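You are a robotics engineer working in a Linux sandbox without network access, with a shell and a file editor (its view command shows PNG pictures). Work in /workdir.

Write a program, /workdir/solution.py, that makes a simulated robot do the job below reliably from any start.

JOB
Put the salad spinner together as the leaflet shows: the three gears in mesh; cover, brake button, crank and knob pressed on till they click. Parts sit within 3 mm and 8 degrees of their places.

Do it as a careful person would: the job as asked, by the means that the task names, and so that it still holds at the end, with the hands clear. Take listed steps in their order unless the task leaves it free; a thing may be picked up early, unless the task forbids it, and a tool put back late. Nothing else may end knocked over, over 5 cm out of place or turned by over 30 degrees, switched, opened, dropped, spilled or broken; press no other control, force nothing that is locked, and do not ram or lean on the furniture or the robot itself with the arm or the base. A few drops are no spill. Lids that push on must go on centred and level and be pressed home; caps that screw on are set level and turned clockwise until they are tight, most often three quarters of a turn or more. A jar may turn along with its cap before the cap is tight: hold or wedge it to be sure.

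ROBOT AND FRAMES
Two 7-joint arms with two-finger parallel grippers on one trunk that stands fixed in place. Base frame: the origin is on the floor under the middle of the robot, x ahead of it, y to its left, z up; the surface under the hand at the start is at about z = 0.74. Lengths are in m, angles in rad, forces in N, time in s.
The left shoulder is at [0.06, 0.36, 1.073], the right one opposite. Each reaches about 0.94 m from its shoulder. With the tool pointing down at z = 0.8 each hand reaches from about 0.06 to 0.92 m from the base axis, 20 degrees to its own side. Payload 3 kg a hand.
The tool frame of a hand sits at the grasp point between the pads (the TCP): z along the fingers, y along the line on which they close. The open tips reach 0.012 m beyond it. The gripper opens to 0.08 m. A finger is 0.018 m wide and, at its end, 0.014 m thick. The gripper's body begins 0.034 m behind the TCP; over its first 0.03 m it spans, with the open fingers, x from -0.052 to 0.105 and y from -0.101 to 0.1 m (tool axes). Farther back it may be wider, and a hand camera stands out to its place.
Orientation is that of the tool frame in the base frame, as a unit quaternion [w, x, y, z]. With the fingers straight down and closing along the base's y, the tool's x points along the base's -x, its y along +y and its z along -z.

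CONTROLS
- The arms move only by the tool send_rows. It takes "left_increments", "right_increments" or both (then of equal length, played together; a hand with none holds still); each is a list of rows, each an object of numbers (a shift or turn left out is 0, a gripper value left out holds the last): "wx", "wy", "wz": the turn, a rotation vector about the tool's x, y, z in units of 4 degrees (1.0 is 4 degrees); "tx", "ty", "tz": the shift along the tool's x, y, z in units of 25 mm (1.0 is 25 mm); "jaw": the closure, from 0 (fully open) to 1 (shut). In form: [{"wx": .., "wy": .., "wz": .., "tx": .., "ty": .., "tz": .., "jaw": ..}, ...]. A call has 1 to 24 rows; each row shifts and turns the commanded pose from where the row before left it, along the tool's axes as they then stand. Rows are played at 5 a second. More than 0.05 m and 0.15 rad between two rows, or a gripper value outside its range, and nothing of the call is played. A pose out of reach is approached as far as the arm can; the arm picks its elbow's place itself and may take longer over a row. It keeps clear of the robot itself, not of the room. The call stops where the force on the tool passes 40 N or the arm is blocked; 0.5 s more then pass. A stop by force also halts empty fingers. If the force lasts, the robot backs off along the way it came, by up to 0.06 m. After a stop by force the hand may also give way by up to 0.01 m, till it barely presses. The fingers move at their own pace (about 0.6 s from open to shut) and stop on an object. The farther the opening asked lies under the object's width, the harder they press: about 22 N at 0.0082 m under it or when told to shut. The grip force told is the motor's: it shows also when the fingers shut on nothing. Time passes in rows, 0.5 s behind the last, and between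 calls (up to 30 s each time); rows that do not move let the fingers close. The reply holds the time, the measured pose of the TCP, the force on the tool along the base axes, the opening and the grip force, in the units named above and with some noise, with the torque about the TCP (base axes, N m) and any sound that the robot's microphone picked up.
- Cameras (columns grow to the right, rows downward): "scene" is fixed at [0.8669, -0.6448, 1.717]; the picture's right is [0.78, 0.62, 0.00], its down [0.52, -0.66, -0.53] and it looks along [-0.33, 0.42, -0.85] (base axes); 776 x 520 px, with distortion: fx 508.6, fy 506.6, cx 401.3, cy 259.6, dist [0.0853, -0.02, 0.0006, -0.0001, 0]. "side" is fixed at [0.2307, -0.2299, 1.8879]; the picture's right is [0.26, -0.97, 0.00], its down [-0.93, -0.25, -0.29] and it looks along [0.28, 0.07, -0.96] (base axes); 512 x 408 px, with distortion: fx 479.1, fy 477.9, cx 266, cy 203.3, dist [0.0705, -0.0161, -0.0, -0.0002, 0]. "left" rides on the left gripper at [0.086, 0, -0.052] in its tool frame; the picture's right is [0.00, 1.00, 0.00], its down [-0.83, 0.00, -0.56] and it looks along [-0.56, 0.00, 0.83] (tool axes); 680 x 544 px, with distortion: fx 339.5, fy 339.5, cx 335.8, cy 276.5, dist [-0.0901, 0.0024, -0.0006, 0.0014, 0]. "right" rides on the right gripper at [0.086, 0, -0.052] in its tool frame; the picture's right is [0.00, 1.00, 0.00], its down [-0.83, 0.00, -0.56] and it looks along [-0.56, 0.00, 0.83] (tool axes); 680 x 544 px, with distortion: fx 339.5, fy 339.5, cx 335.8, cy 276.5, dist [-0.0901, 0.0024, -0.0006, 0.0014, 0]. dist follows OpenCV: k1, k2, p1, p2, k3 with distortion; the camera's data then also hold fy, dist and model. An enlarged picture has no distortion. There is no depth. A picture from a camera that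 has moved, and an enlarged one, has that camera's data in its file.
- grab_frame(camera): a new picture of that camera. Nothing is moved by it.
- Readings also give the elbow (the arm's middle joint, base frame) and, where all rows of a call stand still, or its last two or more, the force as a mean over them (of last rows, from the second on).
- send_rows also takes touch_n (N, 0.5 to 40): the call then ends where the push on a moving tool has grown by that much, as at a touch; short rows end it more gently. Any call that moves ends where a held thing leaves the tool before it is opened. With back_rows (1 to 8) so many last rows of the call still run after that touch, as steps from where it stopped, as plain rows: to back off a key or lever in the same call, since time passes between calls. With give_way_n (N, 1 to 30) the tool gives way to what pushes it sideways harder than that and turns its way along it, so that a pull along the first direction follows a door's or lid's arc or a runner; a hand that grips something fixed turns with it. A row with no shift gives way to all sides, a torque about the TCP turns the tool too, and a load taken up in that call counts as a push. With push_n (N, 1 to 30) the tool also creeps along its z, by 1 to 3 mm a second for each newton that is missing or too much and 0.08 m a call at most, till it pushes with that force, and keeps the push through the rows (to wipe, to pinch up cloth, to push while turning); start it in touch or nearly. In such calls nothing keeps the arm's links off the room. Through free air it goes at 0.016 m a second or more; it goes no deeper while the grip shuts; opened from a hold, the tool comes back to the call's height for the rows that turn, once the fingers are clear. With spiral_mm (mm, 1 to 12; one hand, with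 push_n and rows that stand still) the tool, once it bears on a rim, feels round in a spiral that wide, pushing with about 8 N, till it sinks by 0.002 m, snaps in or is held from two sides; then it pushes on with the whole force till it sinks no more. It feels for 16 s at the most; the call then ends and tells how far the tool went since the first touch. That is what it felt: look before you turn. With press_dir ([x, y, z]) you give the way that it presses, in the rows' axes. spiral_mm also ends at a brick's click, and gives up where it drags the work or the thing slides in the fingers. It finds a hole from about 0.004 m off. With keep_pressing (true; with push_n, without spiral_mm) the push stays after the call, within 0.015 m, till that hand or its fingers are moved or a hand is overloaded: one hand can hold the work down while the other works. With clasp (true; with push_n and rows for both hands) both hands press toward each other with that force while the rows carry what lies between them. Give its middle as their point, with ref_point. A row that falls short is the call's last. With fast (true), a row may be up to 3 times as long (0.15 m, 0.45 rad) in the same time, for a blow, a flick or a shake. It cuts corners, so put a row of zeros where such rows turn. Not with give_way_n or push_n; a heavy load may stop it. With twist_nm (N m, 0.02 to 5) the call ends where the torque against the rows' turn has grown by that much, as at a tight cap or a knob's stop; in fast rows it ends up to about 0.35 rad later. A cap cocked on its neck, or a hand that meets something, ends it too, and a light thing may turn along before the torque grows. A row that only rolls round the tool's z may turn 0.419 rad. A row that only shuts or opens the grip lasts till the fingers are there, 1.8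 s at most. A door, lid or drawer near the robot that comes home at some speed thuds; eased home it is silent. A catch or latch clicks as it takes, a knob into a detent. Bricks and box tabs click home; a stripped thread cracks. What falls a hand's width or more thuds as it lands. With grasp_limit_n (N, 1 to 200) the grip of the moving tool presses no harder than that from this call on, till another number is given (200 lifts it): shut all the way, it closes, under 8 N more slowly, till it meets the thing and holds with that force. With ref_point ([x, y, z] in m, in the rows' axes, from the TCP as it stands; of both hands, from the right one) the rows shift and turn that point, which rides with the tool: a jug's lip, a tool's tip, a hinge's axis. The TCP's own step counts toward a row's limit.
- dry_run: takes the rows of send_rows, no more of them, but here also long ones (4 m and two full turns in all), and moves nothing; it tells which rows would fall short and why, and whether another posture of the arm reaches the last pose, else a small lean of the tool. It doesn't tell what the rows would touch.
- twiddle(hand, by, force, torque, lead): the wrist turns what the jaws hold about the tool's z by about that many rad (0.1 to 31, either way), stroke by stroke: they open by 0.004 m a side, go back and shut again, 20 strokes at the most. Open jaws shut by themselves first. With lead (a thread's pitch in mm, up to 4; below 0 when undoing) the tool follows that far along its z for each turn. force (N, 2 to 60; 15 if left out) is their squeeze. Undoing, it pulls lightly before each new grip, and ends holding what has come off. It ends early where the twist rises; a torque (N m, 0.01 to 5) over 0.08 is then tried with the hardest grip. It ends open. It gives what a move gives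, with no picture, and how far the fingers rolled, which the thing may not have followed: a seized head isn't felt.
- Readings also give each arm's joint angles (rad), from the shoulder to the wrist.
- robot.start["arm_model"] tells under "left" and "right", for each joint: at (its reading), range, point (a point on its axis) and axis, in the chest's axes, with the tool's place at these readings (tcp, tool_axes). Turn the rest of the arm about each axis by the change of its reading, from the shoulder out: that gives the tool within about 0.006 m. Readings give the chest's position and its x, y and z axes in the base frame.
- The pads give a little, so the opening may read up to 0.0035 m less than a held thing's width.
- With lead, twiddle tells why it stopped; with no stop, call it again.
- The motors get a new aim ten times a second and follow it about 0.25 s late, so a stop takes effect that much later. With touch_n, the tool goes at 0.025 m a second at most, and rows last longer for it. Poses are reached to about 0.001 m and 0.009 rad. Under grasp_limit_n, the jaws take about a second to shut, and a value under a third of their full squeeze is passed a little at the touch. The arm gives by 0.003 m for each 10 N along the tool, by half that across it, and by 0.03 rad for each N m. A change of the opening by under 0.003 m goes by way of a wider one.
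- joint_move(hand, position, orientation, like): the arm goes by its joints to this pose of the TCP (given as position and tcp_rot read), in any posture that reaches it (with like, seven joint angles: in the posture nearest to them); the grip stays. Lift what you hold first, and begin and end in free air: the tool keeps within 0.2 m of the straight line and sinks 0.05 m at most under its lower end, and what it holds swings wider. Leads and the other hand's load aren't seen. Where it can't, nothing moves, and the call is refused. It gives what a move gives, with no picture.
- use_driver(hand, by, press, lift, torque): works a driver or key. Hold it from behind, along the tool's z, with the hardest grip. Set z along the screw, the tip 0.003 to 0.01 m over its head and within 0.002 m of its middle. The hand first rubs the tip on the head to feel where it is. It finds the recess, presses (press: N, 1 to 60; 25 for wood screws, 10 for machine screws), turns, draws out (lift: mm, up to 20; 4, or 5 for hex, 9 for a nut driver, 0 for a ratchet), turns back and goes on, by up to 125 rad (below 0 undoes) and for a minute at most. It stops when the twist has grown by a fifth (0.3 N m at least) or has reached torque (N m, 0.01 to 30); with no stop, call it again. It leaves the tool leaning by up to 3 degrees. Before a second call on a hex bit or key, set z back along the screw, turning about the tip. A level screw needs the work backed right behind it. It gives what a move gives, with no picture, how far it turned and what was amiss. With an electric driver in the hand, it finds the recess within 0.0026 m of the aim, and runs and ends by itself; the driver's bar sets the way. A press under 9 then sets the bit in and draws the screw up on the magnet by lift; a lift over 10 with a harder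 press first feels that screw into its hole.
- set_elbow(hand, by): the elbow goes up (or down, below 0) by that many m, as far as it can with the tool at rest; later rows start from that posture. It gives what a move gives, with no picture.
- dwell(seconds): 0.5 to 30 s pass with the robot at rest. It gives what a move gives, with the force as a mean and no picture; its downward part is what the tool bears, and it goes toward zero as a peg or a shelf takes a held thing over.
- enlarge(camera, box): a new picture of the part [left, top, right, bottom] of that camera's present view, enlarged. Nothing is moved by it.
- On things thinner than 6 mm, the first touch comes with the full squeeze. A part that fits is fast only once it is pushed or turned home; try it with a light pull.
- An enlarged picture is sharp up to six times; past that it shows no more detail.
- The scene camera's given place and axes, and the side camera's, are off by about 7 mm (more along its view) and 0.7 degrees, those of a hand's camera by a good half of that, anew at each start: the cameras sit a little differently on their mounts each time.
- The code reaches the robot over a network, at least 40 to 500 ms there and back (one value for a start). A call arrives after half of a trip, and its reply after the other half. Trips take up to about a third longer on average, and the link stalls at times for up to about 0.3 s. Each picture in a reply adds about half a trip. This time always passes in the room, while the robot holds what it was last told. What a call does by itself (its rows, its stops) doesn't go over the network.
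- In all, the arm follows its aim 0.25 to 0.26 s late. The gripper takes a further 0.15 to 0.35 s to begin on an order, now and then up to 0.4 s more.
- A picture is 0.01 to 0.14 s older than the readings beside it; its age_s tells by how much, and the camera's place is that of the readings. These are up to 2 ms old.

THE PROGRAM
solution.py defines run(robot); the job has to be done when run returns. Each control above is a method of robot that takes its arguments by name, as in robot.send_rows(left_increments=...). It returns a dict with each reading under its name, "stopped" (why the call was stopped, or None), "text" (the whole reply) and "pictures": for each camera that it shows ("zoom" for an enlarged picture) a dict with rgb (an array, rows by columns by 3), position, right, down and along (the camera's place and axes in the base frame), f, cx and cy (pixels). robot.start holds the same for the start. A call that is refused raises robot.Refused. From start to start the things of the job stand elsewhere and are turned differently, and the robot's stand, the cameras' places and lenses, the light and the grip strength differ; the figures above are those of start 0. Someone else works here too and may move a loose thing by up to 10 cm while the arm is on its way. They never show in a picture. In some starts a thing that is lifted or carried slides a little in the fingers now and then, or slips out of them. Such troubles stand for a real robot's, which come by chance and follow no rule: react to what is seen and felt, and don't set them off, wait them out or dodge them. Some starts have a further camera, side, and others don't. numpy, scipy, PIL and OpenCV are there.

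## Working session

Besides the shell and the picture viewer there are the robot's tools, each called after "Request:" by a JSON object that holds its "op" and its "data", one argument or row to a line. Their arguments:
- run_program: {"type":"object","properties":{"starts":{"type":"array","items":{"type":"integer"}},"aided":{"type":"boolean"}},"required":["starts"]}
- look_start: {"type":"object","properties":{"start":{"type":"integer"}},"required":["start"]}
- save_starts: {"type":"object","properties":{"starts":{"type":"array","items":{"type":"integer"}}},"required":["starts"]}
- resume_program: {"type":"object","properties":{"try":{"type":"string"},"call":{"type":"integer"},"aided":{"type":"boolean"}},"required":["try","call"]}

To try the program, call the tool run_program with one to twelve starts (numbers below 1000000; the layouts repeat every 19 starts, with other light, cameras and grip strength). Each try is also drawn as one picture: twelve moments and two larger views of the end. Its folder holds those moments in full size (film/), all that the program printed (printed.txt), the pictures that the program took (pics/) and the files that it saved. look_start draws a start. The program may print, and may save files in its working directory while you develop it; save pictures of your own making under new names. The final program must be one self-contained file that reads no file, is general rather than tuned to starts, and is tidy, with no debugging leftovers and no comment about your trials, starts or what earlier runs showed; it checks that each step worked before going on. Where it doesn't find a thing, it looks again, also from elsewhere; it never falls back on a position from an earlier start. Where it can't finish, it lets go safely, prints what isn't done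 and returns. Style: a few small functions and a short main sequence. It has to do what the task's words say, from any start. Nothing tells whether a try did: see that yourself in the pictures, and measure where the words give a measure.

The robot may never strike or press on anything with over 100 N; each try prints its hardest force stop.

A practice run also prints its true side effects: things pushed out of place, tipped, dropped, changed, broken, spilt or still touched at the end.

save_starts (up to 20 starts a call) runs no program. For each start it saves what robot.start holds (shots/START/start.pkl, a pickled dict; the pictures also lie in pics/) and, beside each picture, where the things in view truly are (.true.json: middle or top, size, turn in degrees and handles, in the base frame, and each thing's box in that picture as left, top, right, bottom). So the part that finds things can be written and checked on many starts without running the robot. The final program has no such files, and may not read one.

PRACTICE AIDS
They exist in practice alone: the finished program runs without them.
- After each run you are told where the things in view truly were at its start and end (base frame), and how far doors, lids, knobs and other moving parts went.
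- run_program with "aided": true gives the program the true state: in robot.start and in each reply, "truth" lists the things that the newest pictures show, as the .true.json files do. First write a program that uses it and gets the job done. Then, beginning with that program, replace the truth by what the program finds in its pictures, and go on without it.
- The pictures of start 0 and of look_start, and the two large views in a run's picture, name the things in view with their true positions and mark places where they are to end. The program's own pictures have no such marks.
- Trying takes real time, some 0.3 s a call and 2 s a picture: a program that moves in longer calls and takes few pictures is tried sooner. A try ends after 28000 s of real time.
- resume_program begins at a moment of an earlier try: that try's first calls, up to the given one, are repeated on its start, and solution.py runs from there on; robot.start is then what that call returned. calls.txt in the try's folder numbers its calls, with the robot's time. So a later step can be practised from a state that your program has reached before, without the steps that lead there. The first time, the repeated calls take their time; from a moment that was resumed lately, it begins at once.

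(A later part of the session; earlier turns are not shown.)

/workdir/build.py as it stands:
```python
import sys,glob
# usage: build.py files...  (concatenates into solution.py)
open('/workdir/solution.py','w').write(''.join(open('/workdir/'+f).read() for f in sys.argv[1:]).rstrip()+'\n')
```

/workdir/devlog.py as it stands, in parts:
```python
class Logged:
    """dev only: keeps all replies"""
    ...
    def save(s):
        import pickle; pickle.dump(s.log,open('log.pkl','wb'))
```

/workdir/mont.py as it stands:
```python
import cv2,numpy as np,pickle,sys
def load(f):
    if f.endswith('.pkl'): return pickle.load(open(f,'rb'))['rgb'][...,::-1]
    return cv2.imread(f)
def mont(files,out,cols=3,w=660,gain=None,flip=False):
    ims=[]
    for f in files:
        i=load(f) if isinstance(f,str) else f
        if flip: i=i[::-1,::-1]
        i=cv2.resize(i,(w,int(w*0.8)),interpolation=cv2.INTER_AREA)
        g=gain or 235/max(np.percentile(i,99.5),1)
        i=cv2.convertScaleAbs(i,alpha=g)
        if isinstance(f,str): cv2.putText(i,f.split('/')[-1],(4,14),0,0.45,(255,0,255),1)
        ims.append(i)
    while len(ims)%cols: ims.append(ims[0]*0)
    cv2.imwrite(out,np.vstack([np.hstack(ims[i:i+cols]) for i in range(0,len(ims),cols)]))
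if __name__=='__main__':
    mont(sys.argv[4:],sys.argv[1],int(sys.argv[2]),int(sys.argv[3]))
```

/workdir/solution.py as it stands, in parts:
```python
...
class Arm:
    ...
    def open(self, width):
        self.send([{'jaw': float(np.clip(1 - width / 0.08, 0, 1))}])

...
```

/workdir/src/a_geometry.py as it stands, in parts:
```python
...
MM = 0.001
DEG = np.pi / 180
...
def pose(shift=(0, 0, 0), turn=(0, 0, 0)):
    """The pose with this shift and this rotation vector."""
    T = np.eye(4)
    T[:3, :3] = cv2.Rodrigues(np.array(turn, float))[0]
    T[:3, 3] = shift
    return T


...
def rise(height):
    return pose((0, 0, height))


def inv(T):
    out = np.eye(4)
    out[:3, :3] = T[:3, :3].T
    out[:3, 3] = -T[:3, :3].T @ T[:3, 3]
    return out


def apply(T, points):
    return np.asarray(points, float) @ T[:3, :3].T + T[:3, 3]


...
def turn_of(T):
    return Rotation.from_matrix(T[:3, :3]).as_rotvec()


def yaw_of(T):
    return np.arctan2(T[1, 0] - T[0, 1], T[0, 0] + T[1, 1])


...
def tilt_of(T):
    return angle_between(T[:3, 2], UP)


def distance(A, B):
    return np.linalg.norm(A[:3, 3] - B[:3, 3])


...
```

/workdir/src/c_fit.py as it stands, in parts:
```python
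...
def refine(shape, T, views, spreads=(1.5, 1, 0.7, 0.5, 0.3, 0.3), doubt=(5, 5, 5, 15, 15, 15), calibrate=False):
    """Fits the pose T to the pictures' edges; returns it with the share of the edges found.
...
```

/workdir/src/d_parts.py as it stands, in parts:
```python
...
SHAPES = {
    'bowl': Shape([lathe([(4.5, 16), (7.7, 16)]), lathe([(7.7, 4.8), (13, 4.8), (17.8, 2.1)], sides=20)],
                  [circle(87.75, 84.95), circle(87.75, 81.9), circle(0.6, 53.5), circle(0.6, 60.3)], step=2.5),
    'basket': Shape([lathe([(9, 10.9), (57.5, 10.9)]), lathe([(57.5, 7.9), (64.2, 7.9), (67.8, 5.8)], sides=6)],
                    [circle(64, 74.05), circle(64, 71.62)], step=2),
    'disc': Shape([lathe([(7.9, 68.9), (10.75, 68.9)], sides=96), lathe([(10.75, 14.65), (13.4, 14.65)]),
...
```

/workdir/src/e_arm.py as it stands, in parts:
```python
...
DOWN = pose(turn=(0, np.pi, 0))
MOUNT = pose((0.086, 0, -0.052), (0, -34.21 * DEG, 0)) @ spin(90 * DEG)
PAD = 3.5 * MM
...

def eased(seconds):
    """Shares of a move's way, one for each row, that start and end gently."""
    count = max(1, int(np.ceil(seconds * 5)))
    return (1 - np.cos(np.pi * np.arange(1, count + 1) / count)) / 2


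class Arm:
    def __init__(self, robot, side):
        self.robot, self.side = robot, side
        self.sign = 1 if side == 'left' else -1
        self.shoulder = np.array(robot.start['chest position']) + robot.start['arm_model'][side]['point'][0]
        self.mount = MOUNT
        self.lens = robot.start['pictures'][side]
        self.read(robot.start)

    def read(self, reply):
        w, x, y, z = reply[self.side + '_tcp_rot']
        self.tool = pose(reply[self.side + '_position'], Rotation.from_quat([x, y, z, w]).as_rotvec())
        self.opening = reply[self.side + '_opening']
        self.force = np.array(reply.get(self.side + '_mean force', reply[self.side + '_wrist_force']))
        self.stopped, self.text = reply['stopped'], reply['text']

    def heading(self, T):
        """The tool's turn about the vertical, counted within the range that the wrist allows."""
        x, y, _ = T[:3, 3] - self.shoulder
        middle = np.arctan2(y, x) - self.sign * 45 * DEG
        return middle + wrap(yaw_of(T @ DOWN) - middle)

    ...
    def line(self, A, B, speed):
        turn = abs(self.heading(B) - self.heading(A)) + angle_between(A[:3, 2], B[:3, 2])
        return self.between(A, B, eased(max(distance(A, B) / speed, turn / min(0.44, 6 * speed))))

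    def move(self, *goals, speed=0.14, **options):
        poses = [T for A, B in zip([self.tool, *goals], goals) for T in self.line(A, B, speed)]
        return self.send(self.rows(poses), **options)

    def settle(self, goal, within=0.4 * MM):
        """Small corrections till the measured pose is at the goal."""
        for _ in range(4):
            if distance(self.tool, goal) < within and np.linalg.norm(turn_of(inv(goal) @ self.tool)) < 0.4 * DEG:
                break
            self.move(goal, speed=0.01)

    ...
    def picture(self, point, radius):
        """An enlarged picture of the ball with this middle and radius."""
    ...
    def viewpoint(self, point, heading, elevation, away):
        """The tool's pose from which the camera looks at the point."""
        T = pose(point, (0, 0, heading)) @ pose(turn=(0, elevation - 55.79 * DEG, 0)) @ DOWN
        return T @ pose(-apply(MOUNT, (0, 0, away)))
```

View /workdir/v/a.png

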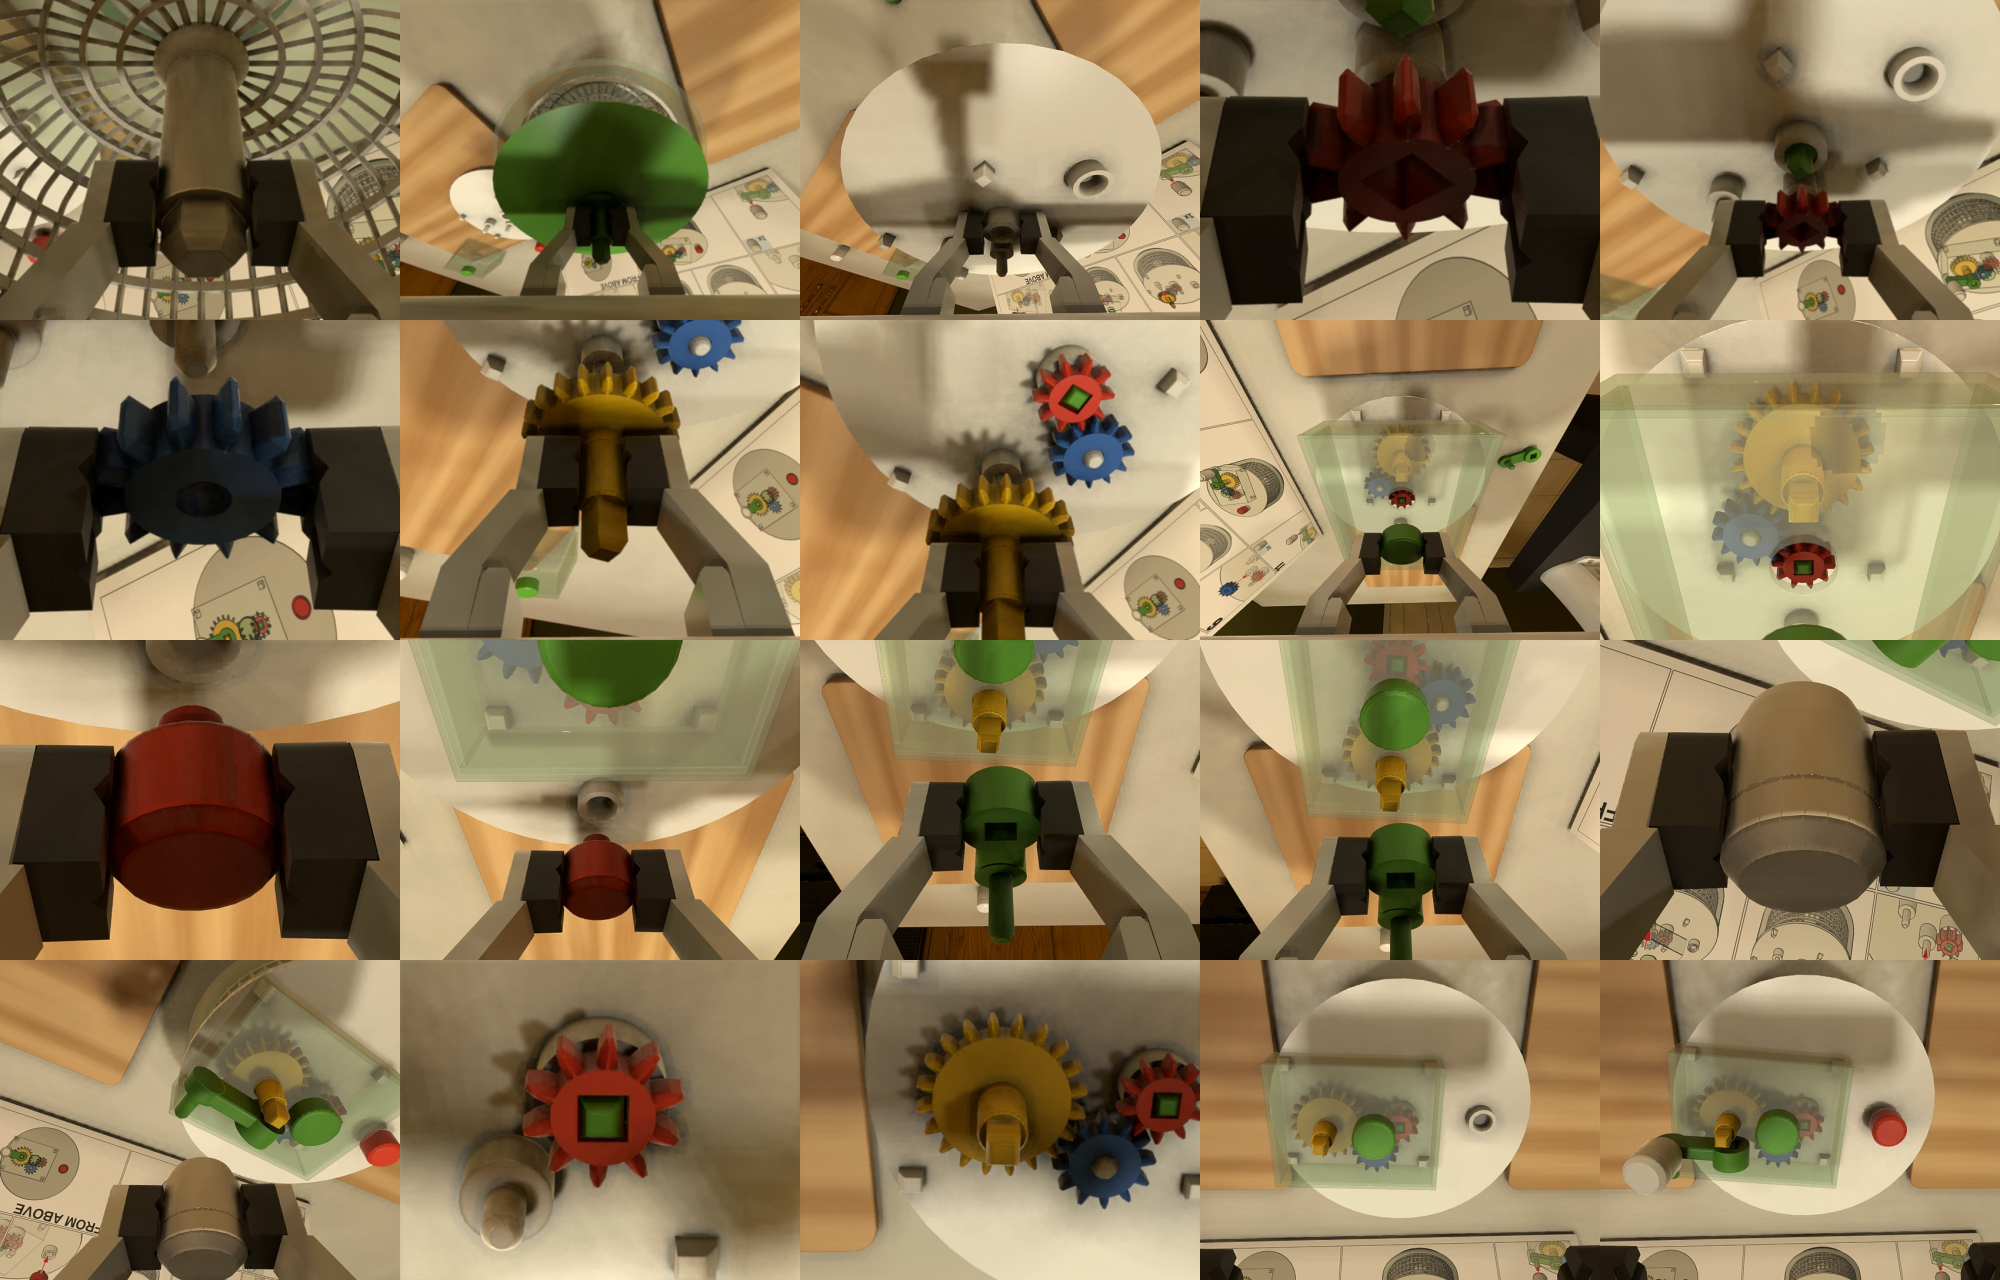

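```bash
cd /workdir
python3 - <<'E'
import json,glob,cv2,numpy as np
from mont import mont
ims=[]
for s in range(19):
    best={}
    for f in sorted(glob.glob(f'shots/{s}/pics/*.true.json')):
        for t in json.load(open(f))['things']:
            if t['tilt']>3:
                b=t['box']; a=(b[2]-b[0])*(b[3]-b[1])*(b[0]>2 and b[1]>2)+1
                if a>best.get(t['name'],(0,))[0]: best[t['name']]=(a,f,t)
    for n,(a,f,t) in best.items():
        print(s,n,t['centre'],t['size'],t['yaw'],t['tilt'],t['foot_top_z'])
        if n in('gear cover','spinner basket'): continue
        im=cv2.imread(f.replace('.true.json','.png')); b=t['box']; c=((b[0]+b[2])/2,(b[1]+b[3])/2)
        im=cv2.getRectSubPix(im,(80,64),c); im=cv2.resize(im,(400,320),interpolation=cv2.INTER_CUBIC); cv2.putText(im,f'{s} {n} {t["tilt"]}',(4,20),0,.6,(255,0,255),2); ims.append(im)
mont(ims,'v/a.png',6,320)
E
```

```text
Traceback (most recent call last):
  File "<stdin>", line 9, in <module>
KeyError: 'box'
```

View /workdir/v/a.png

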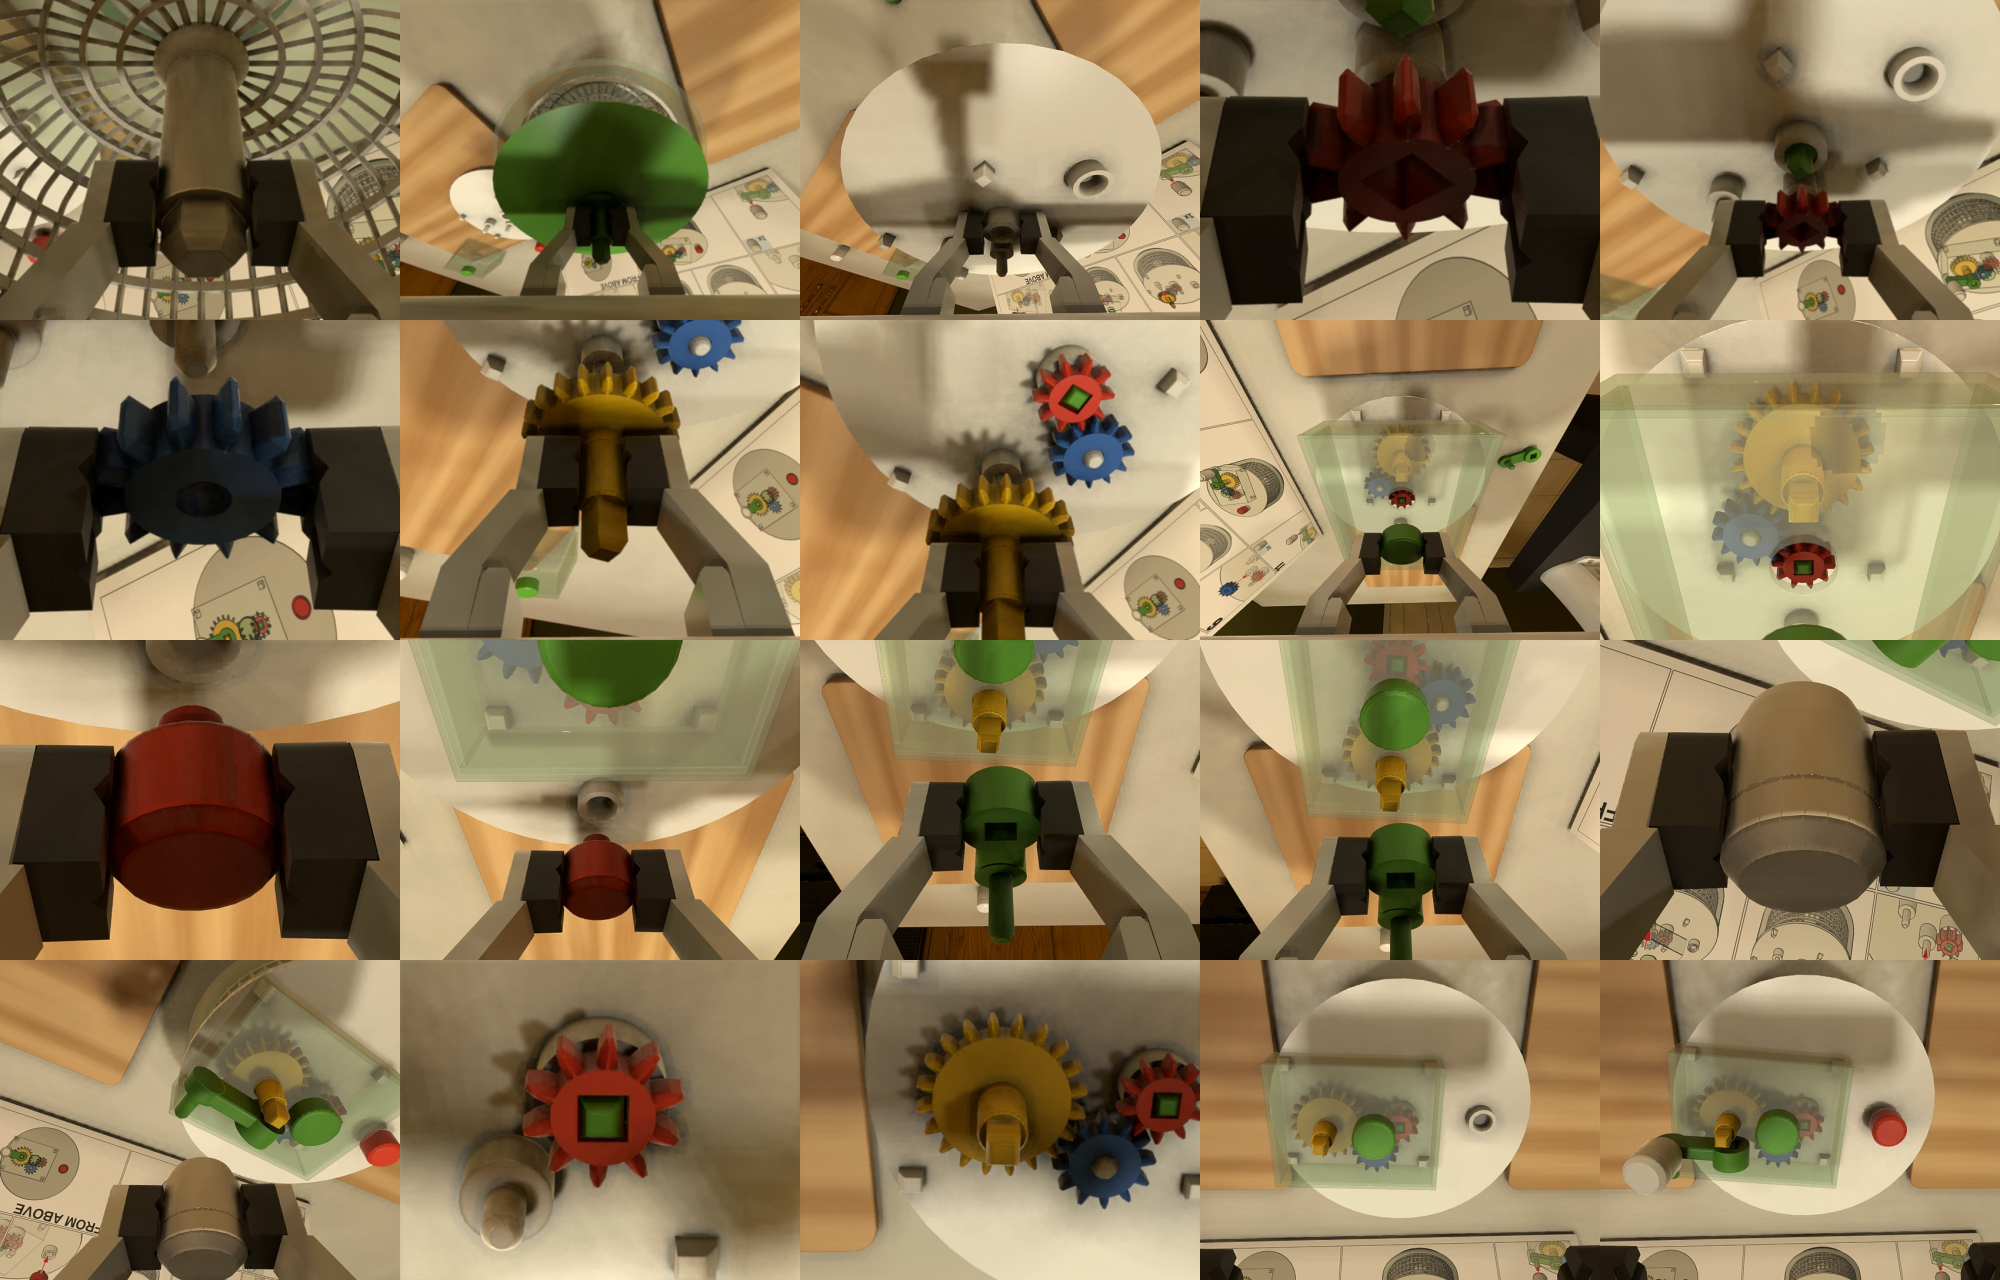

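```bash
cd /workdir; python3 - <<'E'
import json,glob
for s in range(19):
    best={}
    for f in sorted(glob.glob(f'shots/{s}/pics/*.true.json')):
        for t in json.load(open(f))['things']:
            if t['tilt']>3: best[t['name']]=t
    for n,t in best.items(): print(s,n,t['centre'],t['size'],t['yaw'],t['tilt'],t['foot_top_z'])
E
```

```text
0 idler gear [0.452, 0.071, 0.754] [0.03, 0.03, 0.009] -156.0 48 [0.736, 0.771]
0 gear cover [0.666, -0.553, 0.769] [0.105, 0.083, 0.038] -113.0 9 [0.74, 0.798]
1 idler gear [0.453, 0.454, 0.752] [0.03, 0.03, 0.009] 22.0 39 [0.739, 0.766]
1 gear cover [0.714, -0.405, 0.769] [0.105, 0.083, 0.038] -55.0 9 [0.74, 0.798]
1 spinner knob [0.411, -0.237, 0.752] [0.024, 0.024, 0.028] -99.0 90 [0.737, 0.767]
2 large gear [0.388, 0.368, 0.767] [0.047, 0.047, 0.04] 64.0 20 [0.737, 0.797]
2 gear cover [0.631, -0.479, 0.768] [0.105, 0.083, 0.038] 179.0 11 [0.74, 0.797]
4 spinner basket [0.694, 0.37, 0.783] [0.147, 0.147, 0.068] -165.0 10 [0.734, 0.832]
4 gear cover [0.703, -0.576, 0.767] [0.105, 0.083, 0.038] -115.0 7 [0.74, 0.793]
5 gear cover [0.478, -0.572, 0.768] [0.105, 0.083, 0.038] 117.0 8 [0.74, 0.795]
7 gear cover [0.547, -0.516, 0.766] [0.105, 0.083, 0.038] -177.0 10 [0.74, 0.793]
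8 large gear [0.568, 0.41, 0.769] [0.047, 0.047, 0.04] 168.0 30 [0.737, 0.801]
8 gear cover [0.812, -0.475, 0.768] [0.105, 0.083, 0.038] 102.0 8 [0.74, 0.795]
9 spinner basket [0.828, 0.236, 0.784] [0.147, 0.147, 0.068] -151.0 12 [0.731, 0.837]
9 large gear [0.527, 0.004, 0.766] [0.047, 0.047, 0.04] -89.0 16 [0.74, 0.792]
9 gear cover [0.768, -0.615, 0.767] [0.105, 0.083, 0.038] -78.0 8 [0.74, 0.795]
10 spinner basket [0.722, 0.464, 0.784] [0.147, 0.147, 0.068] -90.0 11 [0.736, 0.831]
10 small gear [0.497, 0.123, 0.752] [0.025, 0.026, 0.009] -70.0 54 [0.736, 0.768]
10 large gear [0.478, 0.378, 0.766] [0.047, 0.047, 0.04] -170.0 16 [0.739, 0.793]
10 gear cover [0.678, -0.473, 0.766] [0.105, 0.083, 0.038] -10.0 8 [0.74, 0.792]
10 spinner knob [0.468, -0.37, 0.752] [0.024, 0.024, 0.028] -89.0 90 [0.737, 0.767]
11 idler gear [0.547, 0.139, 0.751] [0.03, 0.03, 0.009] -108.0 28 [0.737, 0.764]
11 brake button [0.472, -0.192, 0.75] [0.022, 0.022, 0.022] 80.0 52 [0.731, 0.769]
11 spinner crank [0.534, -0.271, 0.76] [0.056, 0.022, 0.026] 166.0 16 [0.739, 0.781]
12 spinner basket [0.422, 0.482, 0.78] [0.147, 0.147, 0.068] 31.0 7 [0.734, 0.827]
13 gear cover [0.583, -0.5, 0.766] [0.105, 0.083, 0.038] -43.0 6 [0.74, 0.792]
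14 gear cover [0.686, -0.516, 0.768] [0.105, 0.083, 0.038] -18.0 9 [0.74, 0.796]
14 spinner crank [0.376, -0.322, 0.759] [0.056, 0.022, 0.026] 172.0 13 [0.74, 0.778]
15 gear cover [0.496, -0.621, 0.767] [0.105, 0.083, 0.038] -94.0 8 [0.74, 0.793]
15 spinner crank [0.441, -0.295, 0.761] [0.056, 0.022, 0.026] -172.0 19 [0.739, 0.783]
17 spinner crank [0.788, -0.298, 0.759] [0.056, 0.022, 0.026] -39.0 16 [0.739, 0.779]
18 gear cover [0.678, -0.472, 0.769] [0.105, 0.083, 0.038] 73.0 11 [0.74, 0.798]
```

```bash
cd /workdir; python3 - <<'E'
s=open('/workdir/src/e_arm.py').read()
old=s[s.index('def eased'):s.index('class Arm')]
new='''def eased(rows):
    """Shares of a move's way, one for each row; the move would take so many rows at full speed."""
    for count in itertools.count(1):
        steps = np.minimum(1, (np.minimum(np.arange(count), np.arange(count)[::-1]) + 1) / 3)
        if steps.sum() >= rows:
            return np.cumsum(steps) / steps.sum()


'''
s=s.replace(old,new)
s=s.replace("eased(max(distance(A, B) / speed, turn / min(0.44, 6 * speed)))","eased(5 * max(distance(A, B) / speed, turn / min(0.7, 8 * speed)))")
s=s.replace("speed=0.14","speed=0.24")
open('/workdir/src/e_arm.py','w').write(s)
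E
cat > exp2.py <<'E'
NAMES={'lid':'spinner lid','disc':'drive disc','bowl':'spinner bowl','basket':'spinner basket','small gear':'small gear','idler gear':'idler gear','large gear':'large gear','cover':'gear cover','button':'brake button','knob':'spinner knob','crank':'spinner crank'}
np.set_printoptions(precision=2,suppress=True,linewidth=200)
def truth_pose(t,n):
    T=pose((*t['centre'][:2],t['foot_top_z'][0]),(0,0,t['yaw']*DEG))
    return T@pose((-.017,0,0)) if n=='crank' else T
def S(T): return f'{T[:3,3]*1000} yaw {yaw_of(T)/DEG:.1f} tilt {tilt_of(T)/DEG:.2f}'
TR={}
def note(robot):
    for t in robot.log[-1][2].get('truth',[]):
        if t['name'] in TR and t['name']!='prep board' and np.linalg.norm(np.array(t['centre'])-TR[t['name']]['centre'])>.006: print('MOVED',t['name'],TR[t['name']]['centre'],t['centre'],t['tilt'],'call',len(robot.log))
        TR[t['name']]=t
def look(arm,n,c,spots,rad):
    vs=[]
    for h,e,d in spots:
        arm.move(arm.viewpoint(c,h*DEG,e*DEG,d)); arm.robot.tag=n
        vs.append(arm.picture(c,rad)); arm.robot.tag=None; note(arm.robot)
    return vs
def grasp(h,ang,x=0): return pose((x*MM,0,h*MM+PAD),(0,0,ang*DEG))@DOWN
def run(robot):
    robot=Logged(robot); note(robot)
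    try: main(robot)
    finally: robot.save()
def main(robot):
    L,R=Arm(robot,'left'),Arm(robot,'right')
    for a in (L,R):
        for x,y,e in ((.40,.2,75),(.42,.48,75),(.64,.34,80)):
            T=a.viewpoint((x,y*a.sign,1.17),0,e*DEG,0); a.move(T); robot.tag='survey'; a.picture(apply(T@MOUNT,(0,0,.4)),1); robot.tag=None; note(robot)
    park={a:pose((.35,.5*a.sign,1.05))@DOWN for a in (L,R)}
    R.move(park[R])
    for a,n,h,w,angs,extra in ((L,'disc',25,13,range(0,360,30),['knob']),(R,'lid',19,22,(50,230),['crank'])):
        s=a.sign; T=truth_pose(TR[NAMES[n]],n); c=apply(T,SHAPES[n].middle)
        vs=look(a,'calib '+n,c,[(0,75,.38),(40*s,50,.28),(-20*s,60,.2),(-90*s,55,.22)],.1)
        T,q=refine(SHAPES[n],T,vs,(5,4,3,2,1.5,1,.7,.5,.3,.3,.3),calibrate=True); m=inv(MOUNT)@a.mount
        print('calib',a.side,m[:3,3]*1000,turn_of(m)/DEG,S(T),q)
        for k in NAMES:
            t=TR.get(NAMES[k])
            if t and (t['tilt']>3 or k=='knob') and (t['centre'][1]>-.05)==(a is L):
                look(a,k,np.array(t['centre']),[(-60*s,55,.22),(0,65,.22)],SHAPES[k].radius+.02)
        if q>.7:
            g=min([grasp(h,x) for x in angs],key=lambda g:abs(a.heading(T@g)+s*30*DEG)); G=T@g
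            a.open((w+14)*MM); a.move(rise(.12)@G,rise(.02)@G); a.picture(c,.1); note(robot)
            if np.linalg.norm(np.array(TR[NAMES[n]]['centre'])-c)<.006:
                for rep in range(3):
                    a.move(G,speed=.03); a.settle(G); held=inv(a.tool)@T; a.open(0)
                    ok=a.move(rise(.1)@G,pose((-.12,0,.1))@G,rise(.1)@G,rise(.02)@G)
                    robot.tag='held '+n; v=a.picture(apply(a.tool@held,SHAPES[n].middle),.1); robot.tag=None
                    X,q=refine(SHAPES[n],v.tool@held,[v],(4,3,2,1.5,1,.7,.5,.3),doubt=(3,3,3,8,8,8)); print('carry',n,ok,a.stopped,robot.log[-2][2].get('heard'),a.opening,S(inv(held)@inv(v.tool)@X),round(q,2))
                    if not ok: note(robot); break
                    a.move(rise(-.002)@T@inv(inv(v.tool)@X),speed=.03,touch_n=4); a.open((w+14)*MM); a.move(rise(.02)@G)
            a.open(.08); a.move(rise(.12)@G)
        a.move(park[a])
    robot.grab_frame(camera='scene'); 
    print([ (i,e[2]['heard']) for i,e in enumerate(robot.log) if e[2].get('heard')],[(i,e[2]['stopped'][:60]) for i,e in enumerate(robot.log) if e[2].get('stopped') and 'as much as was asked' not in e[2]['stopped']])
E
python3 build.py src/a_geometry.py src/b_shape.py src/d_parts.py src/c_fit.py src/e_arm.py devlog.py exp2.py; python3 -c "
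exec(open('/workdir/solution.py').read()); print(eased(.1),eased(1),eased(5))"
```

```text
[1.] [0.25 0.75 1.  ] [0.07 0.2  0.4  0.6  0.8  0.93 1.  ]
```

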